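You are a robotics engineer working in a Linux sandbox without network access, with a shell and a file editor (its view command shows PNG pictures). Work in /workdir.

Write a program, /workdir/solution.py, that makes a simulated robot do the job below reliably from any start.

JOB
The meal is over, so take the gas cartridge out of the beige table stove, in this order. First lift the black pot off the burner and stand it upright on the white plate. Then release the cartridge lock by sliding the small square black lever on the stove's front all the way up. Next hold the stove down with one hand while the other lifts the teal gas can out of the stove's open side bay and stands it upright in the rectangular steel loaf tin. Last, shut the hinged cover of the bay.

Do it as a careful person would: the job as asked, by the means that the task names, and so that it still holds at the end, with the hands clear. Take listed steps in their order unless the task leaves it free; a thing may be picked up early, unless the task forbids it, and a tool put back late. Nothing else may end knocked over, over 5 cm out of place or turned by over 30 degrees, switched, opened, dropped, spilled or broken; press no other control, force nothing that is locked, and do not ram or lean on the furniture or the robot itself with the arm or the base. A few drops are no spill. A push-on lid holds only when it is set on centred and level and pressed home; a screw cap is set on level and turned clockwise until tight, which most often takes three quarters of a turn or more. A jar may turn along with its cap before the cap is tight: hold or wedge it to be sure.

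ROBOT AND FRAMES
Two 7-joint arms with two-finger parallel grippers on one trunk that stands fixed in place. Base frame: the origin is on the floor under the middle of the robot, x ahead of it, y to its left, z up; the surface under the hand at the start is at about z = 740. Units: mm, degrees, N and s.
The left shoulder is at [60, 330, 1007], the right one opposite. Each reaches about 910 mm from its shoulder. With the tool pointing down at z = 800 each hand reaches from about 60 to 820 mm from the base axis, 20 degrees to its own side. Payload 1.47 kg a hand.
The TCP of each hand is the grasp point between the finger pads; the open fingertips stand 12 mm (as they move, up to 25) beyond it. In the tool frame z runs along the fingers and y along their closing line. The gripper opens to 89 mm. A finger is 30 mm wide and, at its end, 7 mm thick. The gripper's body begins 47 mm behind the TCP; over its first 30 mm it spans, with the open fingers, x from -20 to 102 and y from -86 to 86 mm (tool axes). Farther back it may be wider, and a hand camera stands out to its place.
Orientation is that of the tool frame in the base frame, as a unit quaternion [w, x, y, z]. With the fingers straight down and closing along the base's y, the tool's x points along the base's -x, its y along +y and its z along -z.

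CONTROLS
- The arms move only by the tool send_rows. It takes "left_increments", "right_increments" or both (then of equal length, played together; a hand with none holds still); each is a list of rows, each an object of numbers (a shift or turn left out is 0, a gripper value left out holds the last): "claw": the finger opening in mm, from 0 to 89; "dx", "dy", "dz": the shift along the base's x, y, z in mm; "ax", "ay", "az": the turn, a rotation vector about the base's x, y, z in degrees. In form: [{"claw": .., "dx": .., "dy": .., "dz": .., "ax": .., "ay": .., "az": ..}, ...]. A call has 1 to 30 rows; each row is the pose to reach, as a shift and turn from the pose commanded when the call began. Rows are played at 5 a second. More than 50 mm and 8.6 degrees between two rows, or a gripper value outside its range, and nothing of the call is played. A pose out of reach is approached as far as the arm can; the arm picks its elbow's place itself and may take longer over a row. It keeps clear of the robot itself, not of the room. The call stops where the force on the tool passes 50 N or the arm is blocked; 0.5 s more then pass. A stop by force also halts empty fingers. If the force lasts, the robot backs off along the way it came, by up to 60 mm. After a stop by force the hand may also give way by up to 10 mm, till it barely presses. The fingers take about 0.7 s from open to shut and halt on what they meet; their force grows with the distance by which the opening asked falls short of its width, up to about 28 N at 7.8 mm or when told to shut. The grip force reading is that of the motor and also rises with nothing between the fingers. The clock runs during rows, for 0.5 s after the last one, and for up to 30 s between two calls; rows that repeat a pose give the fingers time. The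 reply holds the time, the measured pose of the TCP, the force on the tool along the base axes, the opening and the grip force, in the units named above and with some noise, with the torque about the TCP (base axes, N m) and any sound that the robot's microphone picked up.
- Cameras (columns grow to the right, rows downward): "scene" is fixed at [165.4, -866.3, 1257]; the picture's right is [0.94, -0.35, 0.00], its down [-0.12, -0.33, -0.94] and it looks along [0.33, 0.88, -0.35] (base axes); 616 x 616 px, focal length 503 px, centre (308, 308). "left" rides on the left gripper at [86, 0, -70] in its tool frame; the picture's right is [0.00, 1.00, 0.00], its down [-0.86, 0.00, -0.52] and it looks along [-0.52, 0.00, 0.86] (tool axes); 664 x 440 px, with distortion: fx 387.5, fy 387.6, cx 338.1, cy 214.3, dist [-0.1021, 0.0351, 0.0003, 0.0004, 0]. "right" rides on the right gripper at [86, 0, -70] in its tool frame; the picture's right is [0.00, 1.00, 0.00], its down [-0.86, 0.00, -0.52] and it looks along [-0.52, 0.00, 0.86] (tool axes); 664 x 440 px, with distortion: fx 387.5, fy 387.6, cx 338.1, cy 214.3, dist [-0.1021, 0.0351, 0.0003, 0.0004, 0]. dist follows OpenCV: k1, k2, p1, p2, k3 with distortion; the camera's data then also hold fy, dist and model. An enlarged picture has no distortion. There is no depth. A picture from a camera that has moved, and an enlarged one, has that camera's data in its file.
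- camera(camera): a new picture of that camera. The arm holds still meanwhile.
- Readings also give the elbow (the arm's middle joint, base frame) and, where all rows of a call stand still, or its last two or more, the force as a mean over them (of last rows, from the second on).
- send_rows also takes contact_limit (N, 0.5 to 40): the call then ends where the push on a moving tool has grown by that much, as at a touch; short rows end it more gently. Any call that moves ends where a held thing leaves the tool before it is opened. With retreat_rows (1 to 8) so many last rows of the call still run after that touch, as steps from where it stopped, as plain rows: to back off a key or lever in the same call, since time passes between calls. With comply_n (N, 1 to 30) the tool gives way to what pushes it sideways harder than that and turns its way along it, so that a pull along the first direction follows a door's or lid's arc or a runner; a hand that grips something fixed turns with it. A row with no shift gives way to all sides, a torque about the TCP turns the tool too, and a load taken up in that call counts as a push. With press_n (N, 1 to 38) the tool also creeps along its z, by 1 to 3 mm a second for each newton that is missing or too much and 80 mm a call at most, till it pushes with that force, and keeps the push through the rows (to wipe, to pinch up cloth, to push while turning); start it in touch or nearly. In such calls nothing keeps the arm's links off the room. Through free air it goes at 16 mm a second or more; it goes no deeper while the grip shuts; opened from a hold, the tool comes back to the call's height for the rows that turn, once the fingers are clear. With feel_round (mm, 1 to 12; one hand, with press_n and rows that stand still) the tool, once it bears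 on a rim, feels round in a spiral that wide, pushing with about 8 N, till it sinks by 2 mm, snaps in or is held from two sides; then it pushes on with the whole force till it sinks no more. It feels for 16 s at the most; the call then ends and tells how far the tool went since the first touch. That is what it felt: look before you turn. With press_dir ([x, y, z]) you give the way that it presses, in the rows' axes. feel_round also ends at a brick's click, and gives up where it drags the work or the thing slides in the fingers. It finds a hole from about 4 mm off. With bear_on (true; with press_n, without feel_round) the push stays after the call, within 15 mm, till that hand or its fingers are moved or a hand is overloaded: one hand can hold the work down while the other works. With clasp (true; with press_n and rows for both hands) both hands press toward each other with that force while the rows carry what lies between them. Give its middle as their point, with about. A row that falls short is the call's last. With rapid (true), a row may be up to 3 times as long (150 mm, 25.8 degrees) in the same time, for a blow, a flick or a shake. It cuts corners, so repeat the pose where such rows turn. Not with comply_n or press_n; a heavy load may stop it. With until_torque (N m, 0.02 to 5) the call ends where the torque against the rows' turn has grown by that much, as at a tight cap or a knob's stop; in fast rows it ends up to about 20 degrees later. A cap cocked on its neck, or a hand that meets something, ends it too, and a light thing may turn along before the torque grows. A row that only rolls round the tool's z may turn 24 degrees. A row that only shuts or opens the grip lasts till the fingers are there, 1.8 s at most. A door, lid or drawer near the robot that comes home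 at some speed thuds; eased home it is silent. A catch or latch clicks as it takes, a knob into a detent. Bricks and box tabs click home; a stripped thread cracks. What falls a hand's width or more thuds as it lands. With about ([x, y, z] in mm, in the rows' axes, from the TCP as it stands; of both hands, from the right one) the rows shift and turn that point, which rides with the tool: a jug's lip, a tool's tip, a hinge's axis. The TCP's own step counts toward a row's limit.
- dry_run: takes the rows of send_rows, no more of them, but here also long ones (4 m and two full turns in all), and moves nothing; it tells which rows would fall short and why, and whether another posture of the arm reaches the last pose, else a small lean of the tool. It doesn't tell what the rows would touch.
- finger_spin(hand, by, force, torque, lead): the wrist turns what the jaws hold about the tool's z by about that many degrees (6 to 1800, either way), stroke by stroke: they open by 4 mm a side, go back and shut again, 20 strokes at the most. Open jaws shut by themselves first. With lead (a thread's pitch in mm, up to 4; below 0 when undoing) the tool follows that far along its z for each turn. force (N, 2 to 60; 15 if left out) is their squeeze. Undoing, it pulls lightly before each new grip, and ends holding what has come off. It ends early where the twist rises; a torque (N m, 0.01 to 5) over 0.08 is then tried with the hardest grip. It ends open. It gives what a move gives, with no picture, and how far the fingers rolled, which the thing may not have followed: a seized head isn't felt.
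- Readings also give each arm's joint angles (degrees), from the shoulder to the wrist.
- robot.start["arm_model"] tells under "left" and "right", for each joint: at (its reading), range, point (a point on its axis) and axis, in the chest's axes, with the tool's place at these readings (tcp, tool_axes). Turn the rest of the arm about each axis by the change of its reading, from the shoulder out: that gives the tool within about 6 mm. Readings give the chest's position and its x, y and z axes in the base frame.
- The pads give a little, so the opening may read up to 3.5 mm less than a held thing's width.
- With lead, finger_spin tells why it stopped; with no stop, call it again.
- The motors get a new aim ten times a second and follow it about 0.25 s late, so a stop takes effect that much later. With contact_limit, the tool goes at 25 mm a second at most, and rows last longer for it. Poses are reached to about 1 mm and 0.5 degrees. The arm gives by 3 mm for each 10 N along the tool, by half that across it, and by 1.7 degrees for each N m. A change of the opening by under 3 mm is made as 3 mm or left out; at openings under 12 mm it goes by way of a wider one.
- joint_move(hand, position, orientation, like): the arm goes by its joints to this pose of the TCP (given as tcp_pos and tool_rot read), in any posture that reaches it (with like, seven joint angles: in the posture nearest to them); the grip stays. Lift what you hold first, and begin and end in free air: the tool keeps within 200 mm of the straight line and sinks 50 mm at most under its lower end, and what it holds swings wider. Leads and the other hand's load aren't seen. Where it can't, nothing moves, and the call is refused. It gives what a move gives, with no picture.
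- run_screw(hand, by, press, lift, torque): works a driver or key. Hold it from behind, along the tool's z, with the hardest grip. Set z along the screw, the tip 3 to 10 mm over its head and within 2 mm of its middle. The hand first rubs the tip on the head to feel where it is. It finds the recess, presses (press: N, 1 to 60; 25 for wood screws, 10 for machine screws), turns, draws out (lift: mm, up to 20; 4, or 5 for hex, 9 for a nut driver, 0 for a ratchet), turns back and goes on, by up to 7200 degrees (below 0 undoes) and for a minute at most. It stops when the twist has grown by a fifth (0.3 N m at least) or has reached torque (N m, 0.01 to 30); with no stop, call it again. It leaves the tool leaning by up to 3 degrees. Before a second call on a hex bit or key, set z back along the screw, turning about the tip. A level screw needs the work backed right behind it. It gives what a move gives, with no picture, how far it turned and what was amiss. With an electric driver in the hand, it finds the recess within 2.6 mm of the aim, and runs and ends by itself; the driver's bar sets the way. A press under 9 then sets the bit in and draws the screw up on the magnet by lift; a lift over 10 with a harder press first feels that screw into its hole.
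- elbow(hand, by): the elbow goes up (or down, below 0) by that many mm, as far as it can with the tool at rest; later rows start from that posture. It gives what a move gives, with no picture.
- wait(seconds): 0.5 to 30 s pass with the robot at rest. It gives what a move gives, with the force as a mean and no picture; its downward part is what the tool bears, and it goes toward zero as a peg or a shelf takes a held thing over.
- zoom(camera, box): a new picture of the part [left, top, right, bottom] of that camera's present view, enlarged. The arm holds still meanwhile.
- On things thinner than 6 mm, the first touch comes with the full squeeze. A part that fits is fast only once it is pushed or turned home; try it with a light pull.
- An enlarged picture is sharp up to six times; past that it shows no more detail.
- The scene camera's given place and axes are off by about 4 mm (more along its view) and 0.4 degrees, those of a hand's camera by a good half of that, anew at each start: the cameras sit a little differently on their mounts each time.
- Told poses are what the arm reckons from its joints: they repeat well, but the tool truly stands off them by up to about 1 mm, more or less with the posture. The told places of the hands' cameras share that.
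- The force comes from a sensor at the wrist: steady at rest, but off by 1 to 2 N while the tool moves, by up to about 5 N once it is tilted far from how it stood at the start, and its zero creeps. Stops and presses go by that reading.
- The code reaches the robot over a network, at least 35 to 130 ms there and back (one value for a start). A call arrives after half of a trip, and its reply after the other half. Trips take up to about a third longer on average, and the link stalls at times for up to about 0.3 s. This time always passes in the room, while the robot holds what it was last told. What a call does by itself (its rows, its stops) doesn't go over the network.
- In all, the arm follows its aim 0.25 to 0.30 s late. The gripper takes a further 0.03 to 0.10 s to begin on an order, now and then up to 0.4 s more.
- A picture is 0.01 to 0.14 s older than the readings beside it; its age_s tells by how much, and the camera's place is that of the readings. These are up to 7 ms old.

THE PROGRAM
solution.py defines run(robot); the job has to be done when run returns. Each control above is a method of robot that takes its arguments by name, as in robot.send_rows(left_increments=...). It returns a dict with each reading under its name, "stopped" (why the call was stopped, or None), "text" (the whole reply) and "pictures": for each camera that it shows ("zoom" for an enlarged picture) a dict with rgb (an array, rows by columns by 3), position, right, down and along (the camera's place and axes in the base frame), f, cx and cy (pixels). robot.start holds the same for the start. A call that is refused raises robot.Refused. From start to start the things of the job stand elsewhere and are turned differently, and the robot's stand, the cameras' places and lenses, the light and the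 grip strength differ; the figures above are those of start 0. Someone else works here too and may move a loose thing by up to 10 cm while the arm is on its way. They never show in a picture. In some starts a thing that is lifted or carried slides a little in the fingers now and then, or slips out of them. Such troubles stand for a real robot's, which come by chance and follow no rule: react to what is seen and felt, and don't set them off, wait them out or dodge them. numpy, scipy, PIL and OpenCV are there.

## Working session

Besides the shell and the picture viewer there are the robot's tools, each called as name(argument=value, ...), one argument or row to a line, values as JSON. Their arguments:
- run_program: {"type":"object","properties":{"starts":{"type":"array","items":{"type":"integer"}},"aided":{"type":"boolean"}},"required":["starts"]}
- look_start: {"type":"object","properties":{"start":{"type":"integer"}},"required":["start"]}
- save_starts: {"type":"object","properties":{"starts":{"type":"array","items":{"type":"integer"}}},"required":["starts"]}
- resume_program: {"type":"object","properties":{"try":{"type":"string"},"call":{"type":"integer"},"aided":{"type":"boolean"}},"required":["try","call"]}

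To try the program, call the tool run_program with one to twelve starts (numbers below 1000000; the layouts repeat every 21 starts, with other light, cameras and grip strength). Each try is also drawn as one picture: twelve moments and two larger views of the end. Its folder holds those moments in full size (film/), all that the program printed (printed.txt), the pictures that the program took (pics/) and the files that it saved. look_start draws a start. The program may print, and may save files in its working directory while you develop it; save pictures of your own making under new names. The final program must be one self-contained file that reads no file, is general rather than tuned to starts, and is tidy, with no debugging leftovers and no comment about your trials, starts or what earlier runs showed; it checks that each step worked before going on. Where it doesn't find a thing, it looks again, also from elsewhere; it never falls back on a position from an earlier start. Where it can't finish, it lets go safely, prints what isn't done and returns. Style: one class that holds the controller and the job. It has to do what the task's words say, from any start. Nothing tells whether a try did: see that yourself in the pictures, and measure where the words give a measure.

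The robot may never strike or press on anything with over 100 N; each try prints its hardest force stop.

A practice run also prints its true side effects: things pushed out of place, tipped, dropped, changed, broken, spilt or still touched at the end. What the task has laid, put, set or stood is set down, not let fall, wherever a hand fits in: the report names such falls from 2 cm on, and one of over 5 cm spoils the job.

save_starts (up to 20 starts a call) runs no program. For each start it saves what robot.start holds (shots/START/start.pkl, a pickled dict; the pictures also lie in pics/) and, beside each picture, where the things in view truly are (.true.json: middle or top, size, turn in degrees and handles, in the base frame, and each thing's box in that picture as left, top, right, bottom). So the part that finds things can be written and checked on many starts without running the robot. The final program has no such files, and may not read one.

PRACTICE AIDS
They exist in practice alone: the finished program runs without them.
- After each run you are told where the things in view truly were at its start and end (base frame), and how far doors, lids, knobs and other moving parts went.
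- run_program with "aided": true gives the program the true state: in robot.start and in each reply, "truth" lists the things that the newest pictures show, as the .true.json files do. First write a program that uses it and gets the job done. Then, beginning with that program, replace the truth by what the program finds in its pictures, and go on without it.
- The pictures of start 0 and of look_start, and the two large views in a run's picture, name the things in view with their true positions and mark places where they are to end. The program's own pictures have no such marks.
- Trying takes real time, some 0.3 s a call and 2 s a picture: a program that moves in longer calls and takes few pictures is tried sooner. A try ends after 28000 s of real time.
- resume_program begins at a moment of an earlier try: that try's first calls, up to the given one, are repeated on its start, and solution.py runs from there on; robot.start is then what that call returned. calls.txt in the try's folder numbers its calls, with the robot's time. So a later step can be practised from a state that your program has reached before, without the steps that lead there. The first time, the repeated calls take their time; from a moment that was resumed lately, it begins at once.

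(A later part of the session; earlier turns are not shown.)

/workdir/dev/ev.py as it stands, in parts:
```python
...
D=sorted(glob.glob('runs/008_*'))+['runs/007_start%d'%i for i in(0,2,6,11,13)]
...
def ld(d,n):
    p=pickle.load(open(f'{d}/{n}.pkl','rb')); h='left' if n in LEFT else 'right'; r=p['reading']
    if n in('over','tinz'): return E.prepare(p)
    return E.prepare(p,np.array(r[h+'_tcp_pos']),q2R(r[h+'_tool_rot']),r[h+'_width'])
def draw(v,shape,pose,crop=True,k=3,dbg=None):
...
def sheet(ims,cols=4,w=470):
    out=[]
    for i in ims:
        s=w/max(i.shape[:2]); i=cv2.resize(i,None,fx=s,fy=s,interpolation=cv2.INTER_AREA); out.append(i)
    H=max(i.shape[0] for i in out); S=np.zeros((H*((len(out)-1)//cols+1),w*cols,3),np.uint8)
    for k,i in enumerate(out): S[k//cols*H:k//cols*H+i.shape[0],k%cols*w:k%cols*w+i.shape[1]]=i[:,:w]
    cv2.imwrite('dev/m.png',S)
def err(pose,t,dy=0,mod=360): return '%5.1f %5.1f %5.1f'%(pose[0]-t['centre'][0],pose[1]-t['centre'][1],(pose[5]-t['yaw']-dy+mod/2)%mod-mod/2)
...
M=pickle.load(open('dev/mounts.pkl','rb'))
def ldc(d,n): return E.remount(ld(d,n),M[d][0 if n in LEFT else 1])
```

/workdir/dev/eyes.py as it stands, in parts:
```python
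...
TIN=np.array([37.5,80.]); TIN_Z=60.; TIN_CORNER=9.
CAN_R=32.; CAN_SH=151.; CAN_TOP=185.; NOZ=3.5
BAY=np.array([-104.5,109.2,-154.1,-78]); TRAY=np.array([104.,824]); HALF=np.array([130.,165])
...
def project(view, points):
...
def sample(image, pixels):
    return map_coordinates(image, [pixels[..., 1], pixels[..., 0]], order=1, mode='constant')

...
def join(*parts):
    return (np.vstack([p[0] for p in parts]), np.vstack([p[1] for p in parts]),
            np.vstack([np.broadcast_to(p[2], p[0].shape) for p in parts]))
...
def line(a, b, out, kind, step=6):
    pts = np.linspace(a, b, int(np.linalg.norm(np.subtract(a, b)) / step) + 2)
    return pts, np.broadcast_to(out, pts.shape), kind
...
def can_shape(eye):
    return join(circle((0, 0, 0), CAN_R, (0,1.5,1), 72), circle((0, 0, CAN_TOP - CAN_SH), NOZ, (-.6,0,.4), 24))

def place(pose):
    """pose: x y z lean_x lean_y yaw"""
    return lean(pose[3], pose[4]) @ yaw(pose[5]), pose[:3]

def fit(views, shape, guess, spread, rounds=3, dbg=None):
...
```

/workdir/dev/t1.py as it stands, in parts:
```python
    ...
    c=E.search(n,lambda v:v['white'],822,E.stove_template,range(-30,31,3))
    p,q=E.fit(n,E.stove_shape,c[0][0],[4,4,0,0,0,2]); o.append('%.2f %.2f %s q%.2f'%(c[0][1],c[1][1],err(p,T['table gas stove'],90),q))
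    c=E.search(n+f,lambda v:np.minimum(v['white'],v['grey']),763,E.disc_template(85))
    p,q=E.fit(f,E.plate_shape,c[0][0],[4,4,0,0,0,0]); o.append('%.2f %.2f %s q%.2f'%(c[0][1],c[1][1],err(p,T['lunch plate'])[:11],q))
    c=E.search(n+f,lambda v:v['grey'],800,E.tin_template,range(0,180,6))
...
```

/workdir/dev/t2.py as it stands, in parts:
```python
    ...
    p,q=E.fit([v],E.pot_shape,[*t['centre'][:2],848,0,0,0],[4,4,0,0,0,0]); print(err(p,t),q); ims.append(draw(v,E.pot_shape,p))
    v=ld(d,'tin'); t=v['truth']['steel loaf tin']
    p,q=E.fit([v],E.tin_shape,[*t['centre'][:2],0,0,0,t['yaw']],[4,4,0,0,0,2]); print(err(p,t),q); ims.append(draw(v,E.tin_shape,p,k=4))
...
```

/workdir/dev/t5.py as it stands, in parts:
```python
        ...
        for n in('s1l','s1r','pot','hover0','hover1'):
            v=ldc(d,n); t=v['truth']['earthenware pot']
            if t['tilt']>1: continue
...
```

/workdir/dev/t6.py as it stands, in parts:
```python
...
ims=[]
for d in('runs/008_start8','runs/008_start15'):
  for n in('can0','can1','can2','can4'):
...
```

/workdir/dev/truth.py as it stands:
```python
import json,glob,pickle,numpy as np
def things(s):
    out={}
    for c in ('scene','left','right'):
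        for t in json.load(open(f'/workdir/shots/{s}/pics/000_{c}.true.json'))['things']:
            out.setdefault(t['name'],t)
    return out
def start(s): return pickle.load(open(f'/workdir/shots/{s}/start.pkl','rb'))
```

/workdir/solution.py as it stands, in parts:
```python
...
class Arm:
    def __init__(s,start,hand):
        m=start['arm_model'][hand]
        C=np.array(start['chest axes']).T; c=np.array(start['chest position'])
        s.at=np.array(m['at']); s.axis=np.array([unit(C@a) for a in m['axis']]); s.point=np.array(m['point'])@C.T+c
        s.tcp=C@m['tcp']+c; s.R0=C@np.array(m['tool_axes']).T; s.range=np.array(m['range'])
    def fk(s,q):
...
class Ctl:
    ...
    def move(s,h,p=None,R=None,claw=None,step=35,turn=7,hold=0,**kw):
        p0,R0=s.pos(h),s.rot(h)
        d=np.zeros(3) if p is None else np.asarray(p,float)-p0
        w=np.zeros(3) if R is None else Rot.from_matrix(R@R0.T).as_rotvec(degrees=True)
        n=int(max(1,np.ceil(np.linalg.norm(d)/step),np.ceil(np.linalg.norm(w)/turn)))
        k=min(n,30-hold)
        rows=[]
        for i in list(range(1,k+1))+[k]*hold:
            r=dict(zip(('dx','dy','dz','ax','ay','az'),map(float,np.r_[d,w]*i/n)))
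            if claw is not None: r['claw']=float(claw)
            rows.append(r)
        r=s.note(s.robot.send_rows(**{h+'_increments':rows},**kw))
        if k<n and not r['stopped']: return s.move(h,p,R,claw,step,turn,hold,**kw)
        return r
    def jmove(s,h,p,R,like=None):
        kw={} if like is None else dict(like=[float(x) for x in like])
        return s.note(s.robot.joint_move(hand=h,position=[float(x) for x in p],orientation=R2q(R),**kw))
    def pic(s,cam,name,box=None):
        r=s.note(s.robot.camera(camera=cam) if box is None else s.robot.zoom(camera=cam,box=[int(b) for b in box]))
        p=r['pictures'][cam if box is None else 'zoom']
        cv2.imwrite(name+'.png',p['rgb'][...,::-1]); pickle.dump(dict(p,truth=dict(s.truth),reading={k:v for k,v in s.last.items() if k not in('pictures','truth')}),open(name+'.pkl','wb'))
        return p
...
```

```bash
cd /workdir; python3 - <<'EOF'
s=open('dev/eyes.py').read()
s=s.replace("CAN_R=32.; CAN_SH=151.; CAN_TOP=185.; NOZ=3.5","CAN_R=31.9; CAN_SH=161.3; CAN_TOP=193.2; NOZ=3.1").replace("NOZ, (-.6,0,.4), 24","NOZ, (-1,0,0), 32")
open('dev/eyes.py','w').write(s)
EOF
cat > dev/t8.py <<'EOF'
from ev import *
np.set_printoptions(suppress=True,linewidth=200,precision=1)
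rng=np.random.default_rng(1)
for d in D[:10]:
    o=[]
    for n in('can0','can2','can3','can4','can5','can6'):
        v=ldc(d,n); t=v['truth']['butane can']; c=np.array(t['centre'])
        p,q=E.fit([v],E.can_shape,np.r_[c+[0,0,69]+rng.normal(size=3)*[2,2,4],0,0,0],[3,3,6,2,2,0]); R,s=E.place(p)
        e=s-R[:,2]*69.3-c; o.append('%4.1f %4.1f %4.1f l%4.1f %4.1f t%d q%.2f'%(*e,p[3],p[4],t['tilt'],q))
    print(d[-2:],'|'.join(o))
EOF
python3 dev/t8.py
cat > dev/t9.py <<'EOF'
from ev import *
rng=np.random.default_rng(1)
for d in D[:10]:
    o=[]
    for n in('potheld','hover0','hover1','placed'):
        v=ldc(d,n); t=v['truth']['earthenware pot']; c=np.array(t['centre'])
        p,q=E.fit([v],E.pot_shape,np.r_[c-[0,0,39]+rng.normal(size=3)*[3,3,5],0,0,0],[5,5,7,4,4,0]); R,s=E.place(p)
        e=s+R[:,2]*39-c; o.append('%4.1f %4.1f %4.1f l%4.1f/%d q%.2f'%(*e,np.hypot(*p[3:5]),t['tilt'],q))
    for n in('plate','hover0','hover1','placed'):
        v=ldc(d,n); t=v['truth']['lunch plate']; c=np.array(t['centre'])
        p,q=E.fit([v],E.plate_shape,np.r_[c[:2]+rng.normal(size=2)*3,740,0,0,0],[4,4,.5,0,0,0]); o.append('%s q%.2f'%(err(p,t)[:11],q))
    for n in('tin','ahead'):
        v=ldc(d,n); t=v['truth']['steel loaf tin']; c=np.array(t['centre'])
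        p,q=E.fit([v],E.tin_shape,np.r_[c[:2]+rng.normal(size=2)*3,740,0,0,t['yaw']+2],[4,4,.5,0,0,3]); o.append('%s q%.2f'%(err(p,t),q))
    print(d[-2:],'|'.join(o).replace('  ',' '))
EOF
python3 dev/t9.py
```

```text
12 -0.5  0.4 -0.4 l 0.2  0.3 t0 q0.74| 0.0 -0.4 -0.5 l-0.1  0.3 t0 q0.68|-0.2  0.5 -1.0 l-0.4  0.2 t0 q0.62| 0.1  0.2 -0.5 l-0.4  0.3 t0 q0.72| 1.1 -3.0  0.9 l-0.3  0.1 t1 q0.71| 1.5 -2.7  1.0 l-0.1 -0.0 t0 q0.70
13  0.3  0.4 -0.0 l 0.4  0.1 t0 q0.79| 0.7 -0.3 -0.2 l 0.1 -0.0 t0 q0.69| 0.7 -0.1 -1.2 l 0.0 -0.1 t0 q0.63| 0.1 -0.0 -1.1 l-0.2 -0.2 t1 q0.75|-0.2 -0.9 -0.6 l 0.1  0.1 t0 q0.76|-0.5 -0.3 -0.8 l 0.0  0.0 t0 q0.76
15  0.3  0.8  0.2 l 0.2  0.4 t0 q0.75| 0.7 -0.2  0.3 l-0.1  0.3 t0 q0.70| 1.0 -0.2 -0.5 l-0.1  0.4 t0 q0.66| 1.3  0.3 -0.0 l-0.0  0.3 t0 q0.77| 1.0 -0.4 -0.2 l 0.1  0.1 t0 q0.75| 1.1 -0.1 -0.2 l 0.0  0.2 t0 q0.70
16  0.0  0.3 -0.0 l 0.2 -0.2 t0 q0.78|-0.1  0.3 -0.2 l 0.0 -0.2 t0 q0.71| 0.0  0.6 -1.3 l 0.1 -0.2 t0 q0.66| 0.0  0.4 -0.6 l 0.1 -0.2 t0 q0.72|-0.6  1.4 -0.5 l 0.4  0.2 t0 q0.71|-0.8  1.4 -1.1 l 0.3  0.2 t0 q0.65
18  0.2  0.4  0.2 l 0.2  0.1 t0 q0.74| 0.3  0.2 -0.0 l-0.1  0.1 t0 q0.63|-0.2  0.5 -0.8 l-0.3  0.1 t0 q0.59| 0.4  0.7 -0.6 l-0.4  0.3 t0 q0.73|-0.3  0.2 -0.9 l-0.1  0.1 t0 q0.72|-0.6  0.9 -1.0 l-0.1  0.2 t0 q0.65
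t3 -0.6  0.5 -0.5 l 0.3 -0.1 t0 q0.78|-0.6 -0.0 -0.8 l 0.0 -0.1 t0 q0.69|-0.9 -0.0 -1.9 l 0.0 -0.1 t0 q0.65|-0.2  0.7 -1.4 l 0.1  0.0 t0 q0.75| 0.1 -0.4 -0.4 l 0.2  0.1 t0 q0.76| 0.6 -0.6 -1.0 l-0.0 -0.2 t0 q0.74
t4  0.5  1.5 -0.3 l 0.4 -0.2 t0 q0.75|-0.2  0.5 -0.5 l 0.0 -0.2 t0 q0.67|-0.3  0.5 -1.5 l 0.1 -0.3 t0 q0.64|-0.5  0.5 -0.9 l 0.1 -0.2 t0 q0.72|-0.6 -0.3 -1.6 l 0.5 -0.4 t1 q0.71|-1.4  0.4 -2.1 l 0.3 -0.2 t0 q0.66
t5  0.1  0.4 -0.1 l 0.3 -0.1 t0 q0.77|-0.5 -0.4 -0.4 l 0.0 -0.1 t0 q0.67|-1.0  0.1 -1.3 l-0.0 -0.0 t0 q0.63|-0.1  0.0 -0.5 l 0.0  0.1 t0 q0.76|-0.7  0.3 -1.0 l 0.1  0.3 t0 q0.80|-0.8  0.5 -1.4 l 0.2  0.0 t0 q0.78
t7 -0.1  0.7 -0.0 l 0.2  0.0 t0 q0.79|-0.1  0.2 -0.7 l 0.0 -0.1 t0 q0.69|-1.0  0.4 -1.5 l 0.0 -0.0 t0 q0.65|-0.4  0.1 -1.1 l 0.3 -0.5 t0 q0.76|-0.3  0.5 -1.3 l 0.3 -0.2 t0 q0.74|-0.5 -0.1 -1.5 l 0.1 -0.1 t0 q0.76
t8  0.2  0.8  0.3 l 0.3  0.1 t0 q0.79| 0.3  0.2  0.0 l 0.1  0.0 t0 q0.68| 0.4  1.0 -0.9 l 0.1  0.2 t0 q0.63| 0.0  0.7 -0.4 l 0.1  0.3 t0 q0.70| 0.2  0.4 -0.8 l-0.1  0.1 t0 q0.72| 0.1  0.6 -0.5 l 0.0  0.5 t0 q0.70
12 -0.0 1.0 0.7 l 0.2/1 q0.25| 2.7 -3.3 0.8 l 8.0/7 q0.60| 3.8 -2.4 0.9 l 7.1/7 q0.57| 2.4 -3.8 1.6 l 2.9/3 q0.71| 2.9 -4.0 q0.83| 2.4 -4.5 q0.58| 2.5 -4.6 q0.51| 2.4 -5.4 q0.47| 1.9 -1.6 -0.6 q0.75| 2.8 -1.9 -0.4 q0.74
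13 -0.5 -0.7 0.1 l 0.7/0 q0.31|-0.7 -0.6 -0.3 l 1.2/1 q0.61| 0.6 -0.1 -3.2 l 1.4/1 q0.57|-0.4 -1.7 -1.4 l 2.2/3 q0.74| -1.7 -2.1 q0.89| -1.8 -2.0 q0.56| -1.7 -2.2 q0.47| -2.2 -2.3 q0.46| -0.4 -0.8 -0.2 q0.74| -1.0 -2.5 -0.4 q0.74
15 -0.4 1.6 0.2 l 0.3/1 q0.27| 0.3 1.8 -0.7 l 0.8/1 q0.54| 0.4 1.7 -0.8 l 1.0/1 q0.49|-0.6 0.9 0.8 l 1.6/3 q0.71| -0.9  0.3 q0.89| -1.1  0.2 q0.61| -1.1  0.1 q0.55| -1.1 -0.5 q0.46| 1.2  0.8  0.3 q0.65| -0.2  1.0 -0.3 q0.48
16 -0.9 1.3 1.8 l 0.1/1 q0.28|-0.8 2.1 -0.2 l 0.3/1 q0.56|-0.8 1.8 -1.6 l 1.2/1 q0.53|-1.6 1.9 -0.6 l 1.6/2 q0.72| -2.2  1.0 q0.93| -2.5  1.0 q0.61| -2.5  1.0 q0.54| -2.6  0.3 q0.46| -0.8  1.6  0.1 q0.68| -1.0  1.2  0.0 q0.70
18  1.6 -1.3 -2.1 l 0.7/1 q0.32| 1.0 0.5 -2.0 l 2.9/2 q0.54| 0.9 1.0 -2.8 l 3.7/3 q0.61|-0.1 -0.3 -0.4 l 1.4/1 q0.72| -1.0 -1.2 q0.91| -1.2 -1.2 q0.55| -1.0 -1.3 q0.46| -0.8 -1.4 q0.44| -1.0 -0.8 -0.3 q0.55| -1.0 -2.4 -0.6 q0.61
t3  1.9 -3.0 -5.7 l 2.8/1 q0.24|-0.2 0.5 0.3 l 1.0/1 q0.57| 0.7 1.6 -1.5 l 1.4/1 q0.55| 0.1 0.2 0.6 l 1.4/2 q0.73| -0.6  0.2 q0.92| -0.9  0.0 q0.61| -0.9 -0.1 q0.51| -0.8 -0.4 q0.46| 0.9 -0.1  0.4 q0.47| 1.5  0.5  2.0 q0.48
t4  0.2 -0.3 1.8 l 3.0/3 q0.31|-0.9 0.1 -1.7 l 4.4/4 q0.55|-1.0 1.2 -4.0 l 4.8/4 q0.59|-2.5 0.1 -1.2 l 2.4/2 q0.71| -3.4 -1.1 q0.91| -3.5 -1.1 q0.58| -3.4 -1.2 q0.49| -3.4 -1.2 q0.45| -1.1 -0.1  0.3 q0.61| -1.9 -0.9 -0.2 q0.69
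t5 -0.1 -0.0 0.1 l 0.7/1 q0.31|-1.4 -0.3 -0.2 l 0.2/1 q0.57|-0.7 0.8 -1.6 l 1.5/1 q0.52|-1.8 -0.1 0.0 l 0.6/1 q0.71| -2.3 -0.1 q0.92| -2.6 -0.2 q0.59| -2.6 -0.4 q0.52| -2.8 -0.8 q0.46| -0.6  0.6 -0.0 q0.67| -2.4 -0.2 -0.3 q0.63
t7  0.9 -1.8 -2.3 l 2.2/0 q0.25| 0.4 0.3 -0.1 l 1.9/1 q0.60| 1.1 1.0 -1.0 l 2.2/2 q0.58| 0.4 0.2 0.2 l 1.8/3 q0.74| -0.3 -0.3 q0.93| -0.6 -0.4 q0.58| -0.6 -0.4 q0.49| -0.8 -1.2 q0.46| 0.1 -0.2 -0.7 q0.67| -0.3 -0.4 -0.1 q0.68
t8  0.6 0.5 0.5 l 0.5/1 q0.32| 0.1 0.8 -0.3 l 0.3/1 q0.59| 1.0 1.1 -2.6 l 1.0/1 q0.53|-0.4 0.9 -0.3 l 1.6/3 q0.72| -1.3  0.3 q0.92| -1.5  0.1 q0.59| -1.5 -0.1 q0.52| -1.1 -0.1 q0.47| 0.5  1.1 -0.0 q0.69| -0.4  1.4 -0.1 q0.68
```

```bash
cd /workdir; python3 - <<'EOF'
import sys; sys.path.insert(0,'dev')
from ev import *
import truth
P=np.array([[truth.start(s)[h+'_tcp_pos'] for h in('left','right')] for s in range(40)]); print(P.min(0),P.max(0))
ims=[]
for d in('runs/008_start8','runs/008_start15'):
  for n,z in(('stove',818),('cover1',826)):
    v=ldc(d,n); R,o=E.place(M[d][2]); u,w=np.meshgrid(np.arange(130,-170,-.5),np.arange(0,-220,-.5),indexing='ij')
    uv=E.project(v,np.dstack([u,w,u*0+z-740])@R.T+o).astype(np.float32); im=cv2.remap(v['rgb'][...,::-1].copy(),uv,None,cv2.INTER_CUBIC)
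    for k in range(-160,130,20): y=int((130-k)*2); cv2.line(im,(0,y),(8,y),(255,0,255)); cv2.putText(im,str(k),(10,y+4),0,.4,(255,0,255))
    for k in range(-200,0,20): x=int(-k*2); cv2.line(im,(x,0),(x,8),(255,0,255)); cv2.putText(im,str(-k),(x-10,20),0,.35,(255,0,255))
    ims.append(im)
cv2.imwrite('dev/m.png',np.hstack(ims))
EOF
```

```text
[[ 344.    51.8 1036.1]
 [ 338.2 -384.2 1043.5]] [[ 451.2  238.  1141.7]
 [ 464.2 -110.  1144.3]]
```

View /workdir/dev/m.png

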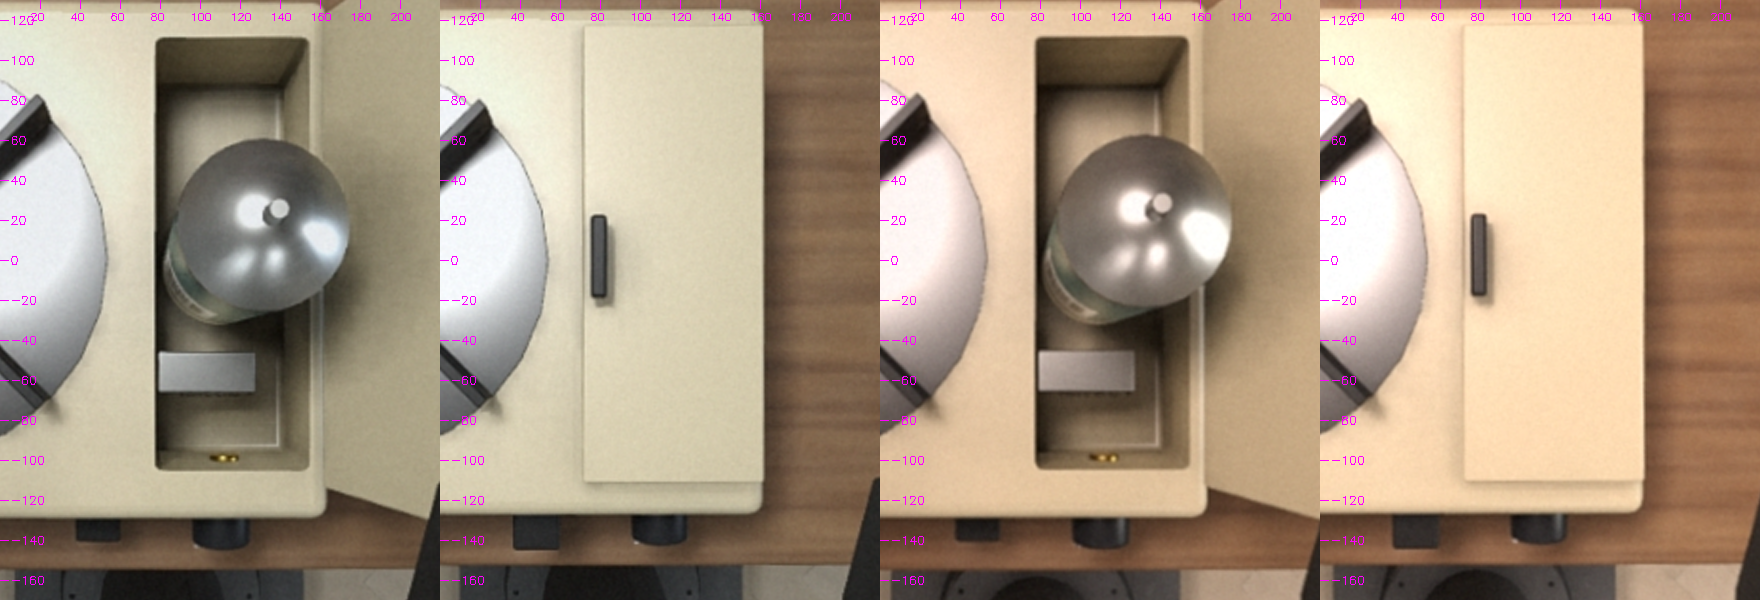

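```bash
cd /workdir; cat > dev/main.py <<'EOF'
"""Take the gas cartridge out of the table stove.

Lengths are in mm and angles in degrees. A thing's pose is [x, y, z, lean about x, lean about y, yaw]
in the base frame. The stove's own axes: x from its front to its back, y to its left, z up from its feet.
"""
from types import SimpleNamespace

import cv2
import numpy as np
from scipy.ndimage import map_coordinates
from scipy.optimize import least_squares
from scipy.spatial.transform import Rotation

HANDS = ('left', 'right')
UP = np.array([0.0, 0.0, 1.0])
CAMERA_AT = np.array([86.0, 0.0, -70.0])
CAMERA_ALONG = np.array([-0.516, 0.0, 0.856])
CAMERA_DOWN_TILT = 31

# Heights above the table.
FREE_AIR = 290
SURVEY_HEIGHT = 380
POT_CARRY = 143
CAN_CARRY = 190

STOVE_HALF = (130.0, 165.0)
STOVE_TOP = 82.0
BAY = (-104.5, 109.2, -154.1, -78.0)
BURNER = (0, 45, 108)
CAN_SEAT = (2, -116, 12)
LEVER_GRIP = (-160, -47, 48)
LEVER_TRAVEL = 25
LOCK_CLAW = (-65.5, -46.0, -127.0, -79.0)
HOLD_SPOT = (-105, 122, 104)
COVER_HANDLE = (-18.5, 21.0, -82.0, -74.5)
COVER_PATH = ((-175, 165), (-140, 160), (-118, 145), (-105, 125))
COVER_SHUT = (-50, -105, 112)

POT_PROFILE = np.array([(45, 0), (54, 8), (67.5, 18), (73, 24), (76.8, 30), (79, 42), (80.3, 54),
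                        (80.3, 66), (78.7, 78)])
POT_MOUTH = (71.6, 78.5)
POT_GRIP = (0, 72, 64)
PLATE_RIM = (85.0, 23.0)
PLATE_FLOOR = 8
TIN_HALF = (37.5, 80.0)
TIN_RIM = 60.0
CAN_RADIUS = 31.9
CAN_SHOULDER = 161.3
CAN_NOZZLE = (3.1, 31.9)
CAN_GRIP = (-8, 0, -10)

# Kinds of edge: weights for the outward rise in brightness, in warmth, and for any change in brightness.
DARK_EDGE = (0.7, 0, 0.3)
PALE_EDGE = (-1, 1, 0)
STEEL_EDGE = (0, 2.5, 0.15)
ANY_EDGE = (0, 1.5, 1)


def unit(vector):
    return np.asarray(vector, float) / np.linalg.norm(vector)


def turn(vector):
    return Rotation.from_rotvec(vector, degrees=True).as_matrix()


def yaw(angle):
    return turn(UP * angle)


def azimuth(vector):
    return np.degrees(np.arctan2(vector[1], vector[0]))


def apart(a, b):
    return np.hypot(a[0] - b[0], a[1] - b[1])


def at_height(point, z):
    return np.array([point[0], point[1], z], float)


def ring(count):
    angles = np.arange(count) * 2 * np.pi / count
    return np.stack([np.cos(angles), np.sin(angles), np.zeros(count)], 1)


def pointing(heading, tilt):
    """Tool axes with the fingers down, leaning by tilt toward heading, and the camera on the far side."""
    return yaw(heading) @ turn([0, -tilt, 0]) @ np.diag([1.0, -1.0, -1.0])


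def axes_of(pose):
    return turn([pose[3], pose[4], 0]) @ yaw(pose[5])


class StoveJob:
    def __init__(self, robot):
        self.robot = robot
        self.state = dict(robot.start)
        self.arms = {hand: self.read_arm(hand) for hand in HANDS}
        self.mounts = {hand: np.zeros(6) for hand in HANDS}
        self.loads = {}
        self.table = 740.0
        self.stove = self.plate = self.tin = self.pot = self.can = None
        self.pot_heading = self.can_heading = None
        self.models = {
            'stove': SimpleNamespace(
                shape=self.stove_shape, colour='white', origin=0, level=STOVE_TOP, yaws=range(-30, 31, 3),
                spread=(4, 4, 2, 0, 0, 2), score=0.3, quality=0.45,
                outline=lambda x, y: np.maximum(self.box_distance(x, y, *STOVE_HALF),
                                                -self.box_distance(x, y - CAN_SEAT[1], 107, 38))),
            'pot': SimpleNamespace(
                shape=self.pot_shape, colour='dark', origin=0, level=62, yaws=(0,),
                spread=(5, 5, 6, 3, 3, 0), score=0.3, quality=0.35, outline=lambda x, y: np.hypot(x, y) - 81),
            'plate': SimpleNamespace(
                shape=self.plate_shape, colour='china', origin=0, level=PLATE_RIM[1], yaws=(0,),
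                spread=(4, 4, 0.5, 0, 0, 0), score=0.45, quality=0.5,
                outline=lambda x, y: np.hypot(x, y) - PLATE_RIM[0]),
            'tin': SimpleNamespace(
                shape=self.tin_shape, colour='grey', origin=0, level=TIN_RIM, yaws=range(0, 180, 6),
                spread=(4, 4, 0.5, 0, 0, 3), score=0.5, quality=0.33,
                outline=lambda x, y: self.box_distance(x, y, *TIN_HALF)),
            'can': SimpleNamespace(
                shape=self.can_shape, colour='grey', origin=CAN_SHOULDER, level=CAN_SHOULDER, yaws=(0,),
                spread=(4, 4, 6, 2, 2, 0), score=0.2, quality=0.45,
                outline=lambda x, y: np.hypot(x, y) - CAN_RADIUS),
        }

    # ---------------------------------------------------------------- the job

    def run(self):
        steps = [('find the stove, the plate and the tin', self.survey, 2),
                 ('stand the pot on the plate', self.move_pot, 5),
                 ('slide the lock lever up', self.release_lock, 3),
                 ('stand the gas can in the tin', self.move_can, 5),
                 ('shut the cover', self.shut_cover, 3)]
        for index, (_, step, tries) in enumerate(steps):
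            problem = self.attempt(step, tries)
            if problem:
                print(f'Stopped because {problem}. Not done: ' + '; '.join(s[0] for s in steps[index:]) + '.')
                return
        self.withdraw()
        print('The pot is on the plate, the gas can is in the tin and the cover is shut.')

    def attempt(self, step, tries):
        """Run a step until it has checked its own success; return what went wrong if it never does."""
        problem = None
        for number in range(tries):
            try:
                step(number)
                return None
            except (RuntimeError, self.robot.Refused) as error:
                problem = str(error)
                self.withdraw()
        return problem

    def survey(self, _):
        """Find the things, and use the stove to correct how the hand cameras sit on their mounts."""
        height, down = self.table + SURVEY_HEIGHT, pointing(0, CAMERA_DOWN_TILT)
        self.travel('right', (400, -300, height), down)
        near = [self.look_from('left', (400, 150, height), down), self.look_from('right', (400, -150, height), down)]
        self.stove = self.find('stove', near, 'right', (420, 30))
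        far = [self.look_from('left', (720, 200, height), pointing(0, 36))]
        for heading, tilt, distance in ((-30, 40, 330), (25, 31, 400), (75, 36, 310)):
            axes = pointing(self.stove[5] + heading, tilt)
            near += self.looks_from('right', [self.on_stove(-20, -40, STOVE_TOP)], axes, distance)
        far.append(self.look_from('right', (720, -170, height), pointing(0, 36)))
        self.calibrate(near)
        views = [self.remount(view, self.mounts[view['hand']]) for view in near[:2] + far]
        self.plate = self.find('plate', views, 'left', (750, 150))
        self.tin = self.find('tin', views, 'right', (750, -150))
        self.pot = np.r_[self.on_stove(*BURNER), 0, 0, 0]
        self.can = np.r_[self.on_stove(*CAN_SEAT) + UP * CAN_SHOULDER, 0, 0, 0]
        self.pot_heading = self.can_heading = self.stove[5] - 18

    def move_pot(self, _):
        self.find_pot()
        if self.pot_on_plate():
            return
        self.grip_pot()
        self.find_plate()
        self.lift_pot()
        self.place_pot()
        if not self.pot_on_plate():
            raise RuntimeError('the pot does not stand upright in the middle of the plate')
        self.park('left')

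    def release_lock(self, number):
        """Slide the lever to its upper stop; a stiff lever is worked with the stove held down."""
        self.find_tin()
        self.find_stove()
        if number:
            self.hold_stove()
        axes = pointing(self.stove[5], CAMERA_DOWN_TILT)
        grip = self.on_stove(*LEVER_GRIP)
        above = self.on_stove(-205, LEVER_GRIP[1], 185)
        self.go('right', above, axes, claw=44)
        self.go('right', self.on_stove(-172, LEVER_GRIP[1], 75), axes)
        if self.touch('right', grip, 5):
            raise RuntimeError('something is in the way of the lever')
        self.move('right', claw=0, rest=4, comply_n=2)
        width, start = self.width('right'), self.position('right')
        stiffness = 15 * number
        self.touch('right', start + UP * (LEVER_TRAVEL - 4), 7 + stiffness)
        self.touch('right', start + UP * (LEVER_TRAVEL + 7), 5 + stiffness, step=2)
        rise = self.position('right')[2] - start[2]
        self.move('right', claw=44, rest=1)
        self.go('right', above, axes)
        if not 20 < width < 29:
            raise RuntimeError('the fingers did not close on the lever')
        if rise < LEVER_TRAVEL - 2.5:
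            raise RuntimeError('the lever did not go all the way up')
        view = self.find_stove()
        if self.fit(view, self.claw_shape, self.stove, (1, 1, 1, 0, 0, 0)).quality > 0.45:
            raise RuntimeError('the lock is still shut')

    def move_can(self, _):
        self.hold_stove()
        self.find_can()
        if not self.can_in_tin():
            self.pick_can()
            self.place_can()
            self.find_can()
            if not self.can_in_tin():
                raise RuntimeError('the gas can does not stand upright in the tin')
        self.park('left')

    def shut_cover(self, _):
        """Push the cover over from behind with the shut fingers and ease it home."""
        if self.cover_is_shut(self.look_at_stove()):
            return
        self.find_stove()
        axes, along = pointing(self.stove[5], 15), COVER_SHUT[0]
        self.go('right', self.on_stove(along, -225, 260), axes, claw=0)
        self.go('right', self.on_stove(along, -225, 165), axes)
        for side, height in COVER_PATH:
            if self.touch('right', self.on_stove(along, side, height), 12):
                raise RuntimeError('the cover is blocked')
        shut = self.on_stove(*COVER_SHUT)
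        self.touch('right', shut - UP * 10, 8, step=1.2)
        gap = self.position('right')[2] - shut[2]
        self.go('right', shut + UP * 60)
        if gap > 4 or not self.cover_is_shut(self.look_at_stove()):
            raise RuntimeError('the cover is not shut')

    # ---------------------------------------------------------------- the pot

    def find_pot(self):
        axes = pointing(self.pot_heading, 30)
        view = self.look_from('left', self.aim(axes, self.pot[:3] + UP * 78, 220), axes, claw=89)
        seen = self.fit_model(view, 'pot', self.pot)
        if seen is None:
            floors = (self.table, self.on_stove(*BURNER)[2])
            seen = self.find('pot', [view], 'left', self.pot, floors)
        self.pot = seen

    def grip_pot(self):
        """Pinch the pot's wall on its left side."""
        if np.hypot(*self.pot[3:5]) > 15:
            raise RuntimeError('the pot is not upright')
        axes = pointing(self.pot_heading, 30)
        grip = self.pot[:3] + axes_of(self.pot) @ yaw(self.pot_heading) @ POT_GRIP
        self.go('left', grip + UP * 55, axes, claw=45, rest=2)
        if self.touch('left', grip, 6):
            raise RuntimeError('the fingers met the pot\'s rim')
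        self.grasp('left', 'pot', self.pot[:3], widths=(6, 20), opening=35)

    def lift_pot(self):
        """Lift the pot, rolling the hand against the sag of the one-sided load."""
        axes = turn(yaw(self.pot_heading) @ [-7.5, 0, 0]) @ self.rotation('left')
        self.go('left', self.position('left') + UP * 35, axes, step=8, rest=1)
        self.note_load('left', self.pot[:3] + UP * 35, UP)
        if self.force('left')[2] > -4:
            raise RuntimeError('the pot does not hang in the hand')

    def place_pot(self):
        source, source_heading = self.pot[:3].copy(), self.pot_heading
        for _ in range(3):
            heading = self.reach_heading('left', self.plate) + 22
            self.carry_pot(self.plate, heading)
            if self.watch_pot():
                self.carry('left', self.plate[:3] + UP * 45, heading)
                if self.watch_pot():
                    break
            self.carry_pot(source, source_heading)
            self.find_plate()
        else:
            raise RuntimeError('the plate does not stay in its place')
        floor = self.plate[:3] + UP * PLATE_FLOOR
        self.carry('left', floor + UP * 22, heading)
        if not self.lower('left', floor, 7):
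            raise RuntimeError('the pot did not come to rest on the plate')
        self.release('left')
        self.go('left', self.position('left') + (-10, 0, 110))

    def carry_pot(self, goal, heading):
        """Carry the pot above the burner's height, giving the standing gas can a wide berth."""
        height = self.table + POT_CARRY
        start = self.load_foot('left')
        stations = [start] if start[2] < height - 15 else []
        if min(apart(point, self.can) for point in np.linspace(start, goal[:3], 30)) < 135:
            stations.append(self.on_stove(140, BURNER[1], 0))
        for point in stations:
            self.carry('left', at_height(point, height), self.heading('left'))
        self.carry('left', at_height(goal, height), heading)

    def watch_pot(self):
        """See how the pot hangs in the hand; tell whether the plate is still in its place."""
        view = self.look('right')
        self.measure_load('left', view)
        plate = self.fit_model(self.hide_pot(view), 'plate', self.plate)
        if plate is not None:
            self.plate = plate
        return plate is not None

    def find_plate(self):
        for _ in range(3):
            expected = self.plate
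            view = self.look_at_plate()
            self.plate = self.find('plate', [view], 'right', self.plate)
            if apart(self.plate, expected) < 25:
                return
        raise RuntimeError('the plate does not stay in its place')

    def look_at_plate(self):
        """Look at the plate from the right, clear of the way that the left hand comes."""
        axes = pointing(50, 62)
        for distance in (400, 450, 500, 560):
            position = self.aim(axes, self.plate[:3] + UP * 60, distance)
            if self.posture('right', position, axes)[1] < 2:
                break
        return self.look_from('right', position, axes)

    def pot_on_plate(self):
        if apart(self.pot, self.plate) > 30:
            return False
        view = self.look_at_plate()
        pot = self.fit_model(view, 'pot', self.pot)
        if pot is None:
            return False
        self.pot = pot
        plate = self.fit_model(self.hide_pot(view), 'plate', self.plate)
        return (plate is not None and apart(pot, plate) < 14 and np.hypot(*pot[3:5]) < 7
                and abs(pot[2] - plate[2] - PLATE_FLOOR) < 8)

    def hide_pot(self, view):
        solid = np.vstack([ring(24) * radius + UP * height for radius, height in POT_PROFILE])
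        return self.hide(view, solid @ axes_of(self.pot).T + self.pot[:3])

    # ---------------------------------------------------------------- the stove

    def on_stove(self, x, y, z):
        return self.stove[:3] + yaw(self.stove[5]) @ (x, y, z)

    def look_at_stove(self):
        return self.look_from('right', self.on_stove(-80, -70, 330), pointing(self.stove[5], CAMERA_DOWN_TILT), claw=89)

    def find_stove(self):
        view = self.look_at_stove()
        stove = self.fit_model(view, 'stove', self.stove)
        if stove is None:
            stove = self.find('stove', [view], 'right', self.stove)
        if apart(self.can, self.on_stove(*CAN_SEAT)) < 30:
            self.can[:2] += stove[:2] - self.stove[:2]
        self.stove = stove
        return view

    def hold_stove(self):
        """Press on the stove's front left corner with the shut left fingers and keep the push."""
        spot = self.on_stove(*HOLD_SPOT)
        if np.linalg.norm(self.position('left') - spot) > 10:
            axes = pointing(self.stove[5] - 30, 0)
            self.travel('left', spot + UP * 150, axes, claw=0)
            self.go('left', spot + UP * 15)
            if not self.touch('left', spot - UP * 12, 4):
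                raise RuntimeError('the left hand did not meet the stove')
        for _ in range(3):
            if self.force('left')[2] > 12:
                return
            self.move('left', rest=5, press_n=18, press_dir=[0, 0, -1], bear_on=True)
        raise RuntimeError('the left hand does not press on the stove')

    def cover_is_shut(self, view):
        return self.fit(view, self.handle_shape, self.stove, (1.5, 1.5, 1, 0, 0, 0)).quality > 0.5

    # ---------------------------------------------------------------- the gas can

    def can_grip(self, back=0):
        axes = pointing(self.can_heading, 50)
        return self.can[:3] + yaw(self.can_heading) @ CAN_GRIP - axes[:, 2] * back, axes

    def find_can(self):
        view = self.look_from('right', *self.can_grip(back=115), claw=85)
        seen = self.fit_model(view, 'can', self.can)
        if seen is None:
            seen = self.find('can', [view], 'right', self.can, (self.table, self.on_stove(*CAN_SEAT)[2]))
        self.can = seen

    def pick_can(self):
        """Take the can just under its shoulder and lift it straight up, clear of the open cover."""
        if np.hypot(*self.can[3:5]) > 5:
            raise RuntimeError('the gas can is not upright')
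        self.travel('right', *self.can_grip(back=115), claw=85)
        self.go('right', *self.can_grip(back=55))
        for _ in range(2):
            seen = self.fit_model(self.look('right'), 'can', self.can)
            if seen is None:
                raise RuntimeError('the gas can is not in front of the hand')
            self.can = seen
            if self.touch('right', self.can_grip()[0], 3):
                raise RuntimeError('the hand met something on its way to the gas can')
        self.hold_stove()
        self.grasp('right', 'can', self.can[:3] - UP * CAN_SHOULDER, widths=(55, 68), opening=85)
        if self.touch('right', self.position('right') + UP * 30, 12):
            raise RuntimeError('the gas can is stuck')
        self.go('right', self.position('right') + UP * (self.table + CAN_CARRY - self.load_foot('right')[2]), step=20)
        self.measure_load('right', self.look('right'))

    def place_can(self):
        for _ in range(3):
            self.check_tin()
            heading = self.reach_heading('right', self.tin)
            self.carry('right', self.tin[:3] + UP * CAN_CARRY, heading)
            for offset in (0, 4, -4):
                floor = self.tin[:3] + yaw(self.tin[5]) @ (offset, 0, 2)
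                self.carry('right', floor + UP * (TIN_RIM + 30), heading)
                self.measure_load('right', self.look('right'))
                self.carry('right', floor + UP * (TIN_RIM + 10), heading)
                if self.lower('right', floor, 4):
                    self.release('right')
                    self.go('right', self.position('right') - self.rotation('right')[:, 2] * 115)
                    return
                self.go('right', self.position('right') + UP * 20)
        raise RuntimeError('the gas can does not go into the tin')

    def find_tin(self):
        """Measure the tin from above, with the arm posed much as it will be to set the can in."""
        for _ in range(3):
            expected = self.tin
            axes = pointing(self.reach_heading('right', self.tin), 42)
            view = self.look_from('right', self.aim(axes, self.tin[:3] + UP * TIN_RIM, 290), axes, claw=89)
            self.tin = self.find('tin', [view], 'right', self.tin)
            if apart(self.tin, expected) < 25:
                return
        raise RuntimeError('the tin does not stay in its place')

    def check_tin(self):
        """Look past the held can at the tin, and take up its new place if it has been moved."""
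        heading = self.reach_heading('right', self.tin)
        self.carry('right', at_height(self.load_foot('right'), self.table + CAN_CARRY), self.heading('right'))
        for back, height in ((225, CAN_CARRY), (310, CAN_CARRY + 30), (150, CAN_CARRY + 30)):
            self.carry('right', self.tin[:3] + yaw(heading) @ (-back, 0, height), heading)
            view = self.look('right')
            self.measure_load('right', view)
            tin = self.locate('tin', [self.hide_can(view)], self.tin)
            if tin is not None:
                if apart(tin, self.tin) > 5 or abs((tin[5] - self.tin[5] + 90) % 180 - 90) > 5:
                    self.tin = tin
                return
        raise RuntimeError('the tin is not in sight')

    def can_in_tin(self):
        """Whether the can stands upright at the tin's floor, with the tin's rim seen around it."""
        foot = self.can[:3] - axes_of(self.can)[:, 2] * CAN_SHOULDER
        if apart(foot, self.tin) > 60 or np.hypot(*self.can[3:5]) > 5 or abs(foot[2] - self.table - 2) > 8:
            return False
        view = self.look_from('right', *self.can_grip(back=170))
        tin = self.fit_model(self.hide_can(view), 'tin', self.tin)
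        if tin is None:
            self.find_tin()
            tin = self.tin
        return np.all(np.abs((foot - tin[:3]) @ yaw(tin[5]))[:2] < np.subtract(TIN_HALF, 22))

    def hide_can(self, view):
        solid = np.vstack([ring(24) * CAN_RADIUS - UP * depth for depth in (0, CAN_SHOULDER)] + [UP * CAN_NOZZLE[1]])
        return self.hide(view, solid @ axes_of(self.can).T + self.can[:3])

    # ---------------------------------------------------------------- holding things

    def grasp(self, hand, name, foot, widths, opening):
        self.move(hand, claw=0, rest=2)
        self.loads[hand] = SimpleNamespace(name=name, widths=widths, opening=opening, source=np.array(foot),
                                           source_heading=self.heading(hand), foot=None, axis=None)
        self.note_load(hand, foot, UP)
        if not widths[0] < self.width(hand) < widths[1]:
            self.release(hand)
            raise RuntimeError(f'the fingers did not close on the {name}')

    def release(self, hand):
        self.track_load(hand)
        self.move(hand, claw=self.loads.pop(hand).opening, rest=2)

    def note_load(self, hand, foot, axis):
        """Keep where the held thing's foot and axis are in the tool frame."""
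        load, axes = self.loads[hand], self.rotation(hand)
        load.foot, load.axis = (foot - self.position(hand)) @ axes, axis @ axes

    def load_foot(self, hand):
        return self.position(hand) + self.rotation(hand) @ self.loads[hand].foot

    def track_load(self, hand):
        """Carry the held thing's pose along with the hand."""
        load = self.loads[hand]
        axis = self.rotation(hand) @ load.axis
        origin = self.load_foot(hand) + axis * self.models[load.name].origin
        setattr(self, load.name, np.r_[origin, np.degrees(np.cross(UP, axis))])
        setattr(self, load.name + '_heading', self.heading(hand))

    def measure_load(self, hand, view):
        """See whether the held thing has slid or tilted in the fingers."""
        self.track_load(hand)
        name = self.loads[hand].name
        for widen in (1, 2):
            pose = self.fit_model(view, name, getattr(self, name), widen)
            if pose is not None:
                axis = axes_of(pose)[:, 2]
                self.note_load(hand, pose[:3] - axis * self.models[name].origin, axis)
                self.track_load(hand)
                return

    def carry(self, hand, foot, heading):
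        """Bring the held thing upright, with its foot to this point and the hand facing this heading."""
        load, axes = self.loads[hand], self.rotation(hand)
        axes = turn(np.degrees(np.cross(axes @ load.axis, UP))) @ axes
        axes = yaw(heading - self.heading(hand, axes)) @ axes
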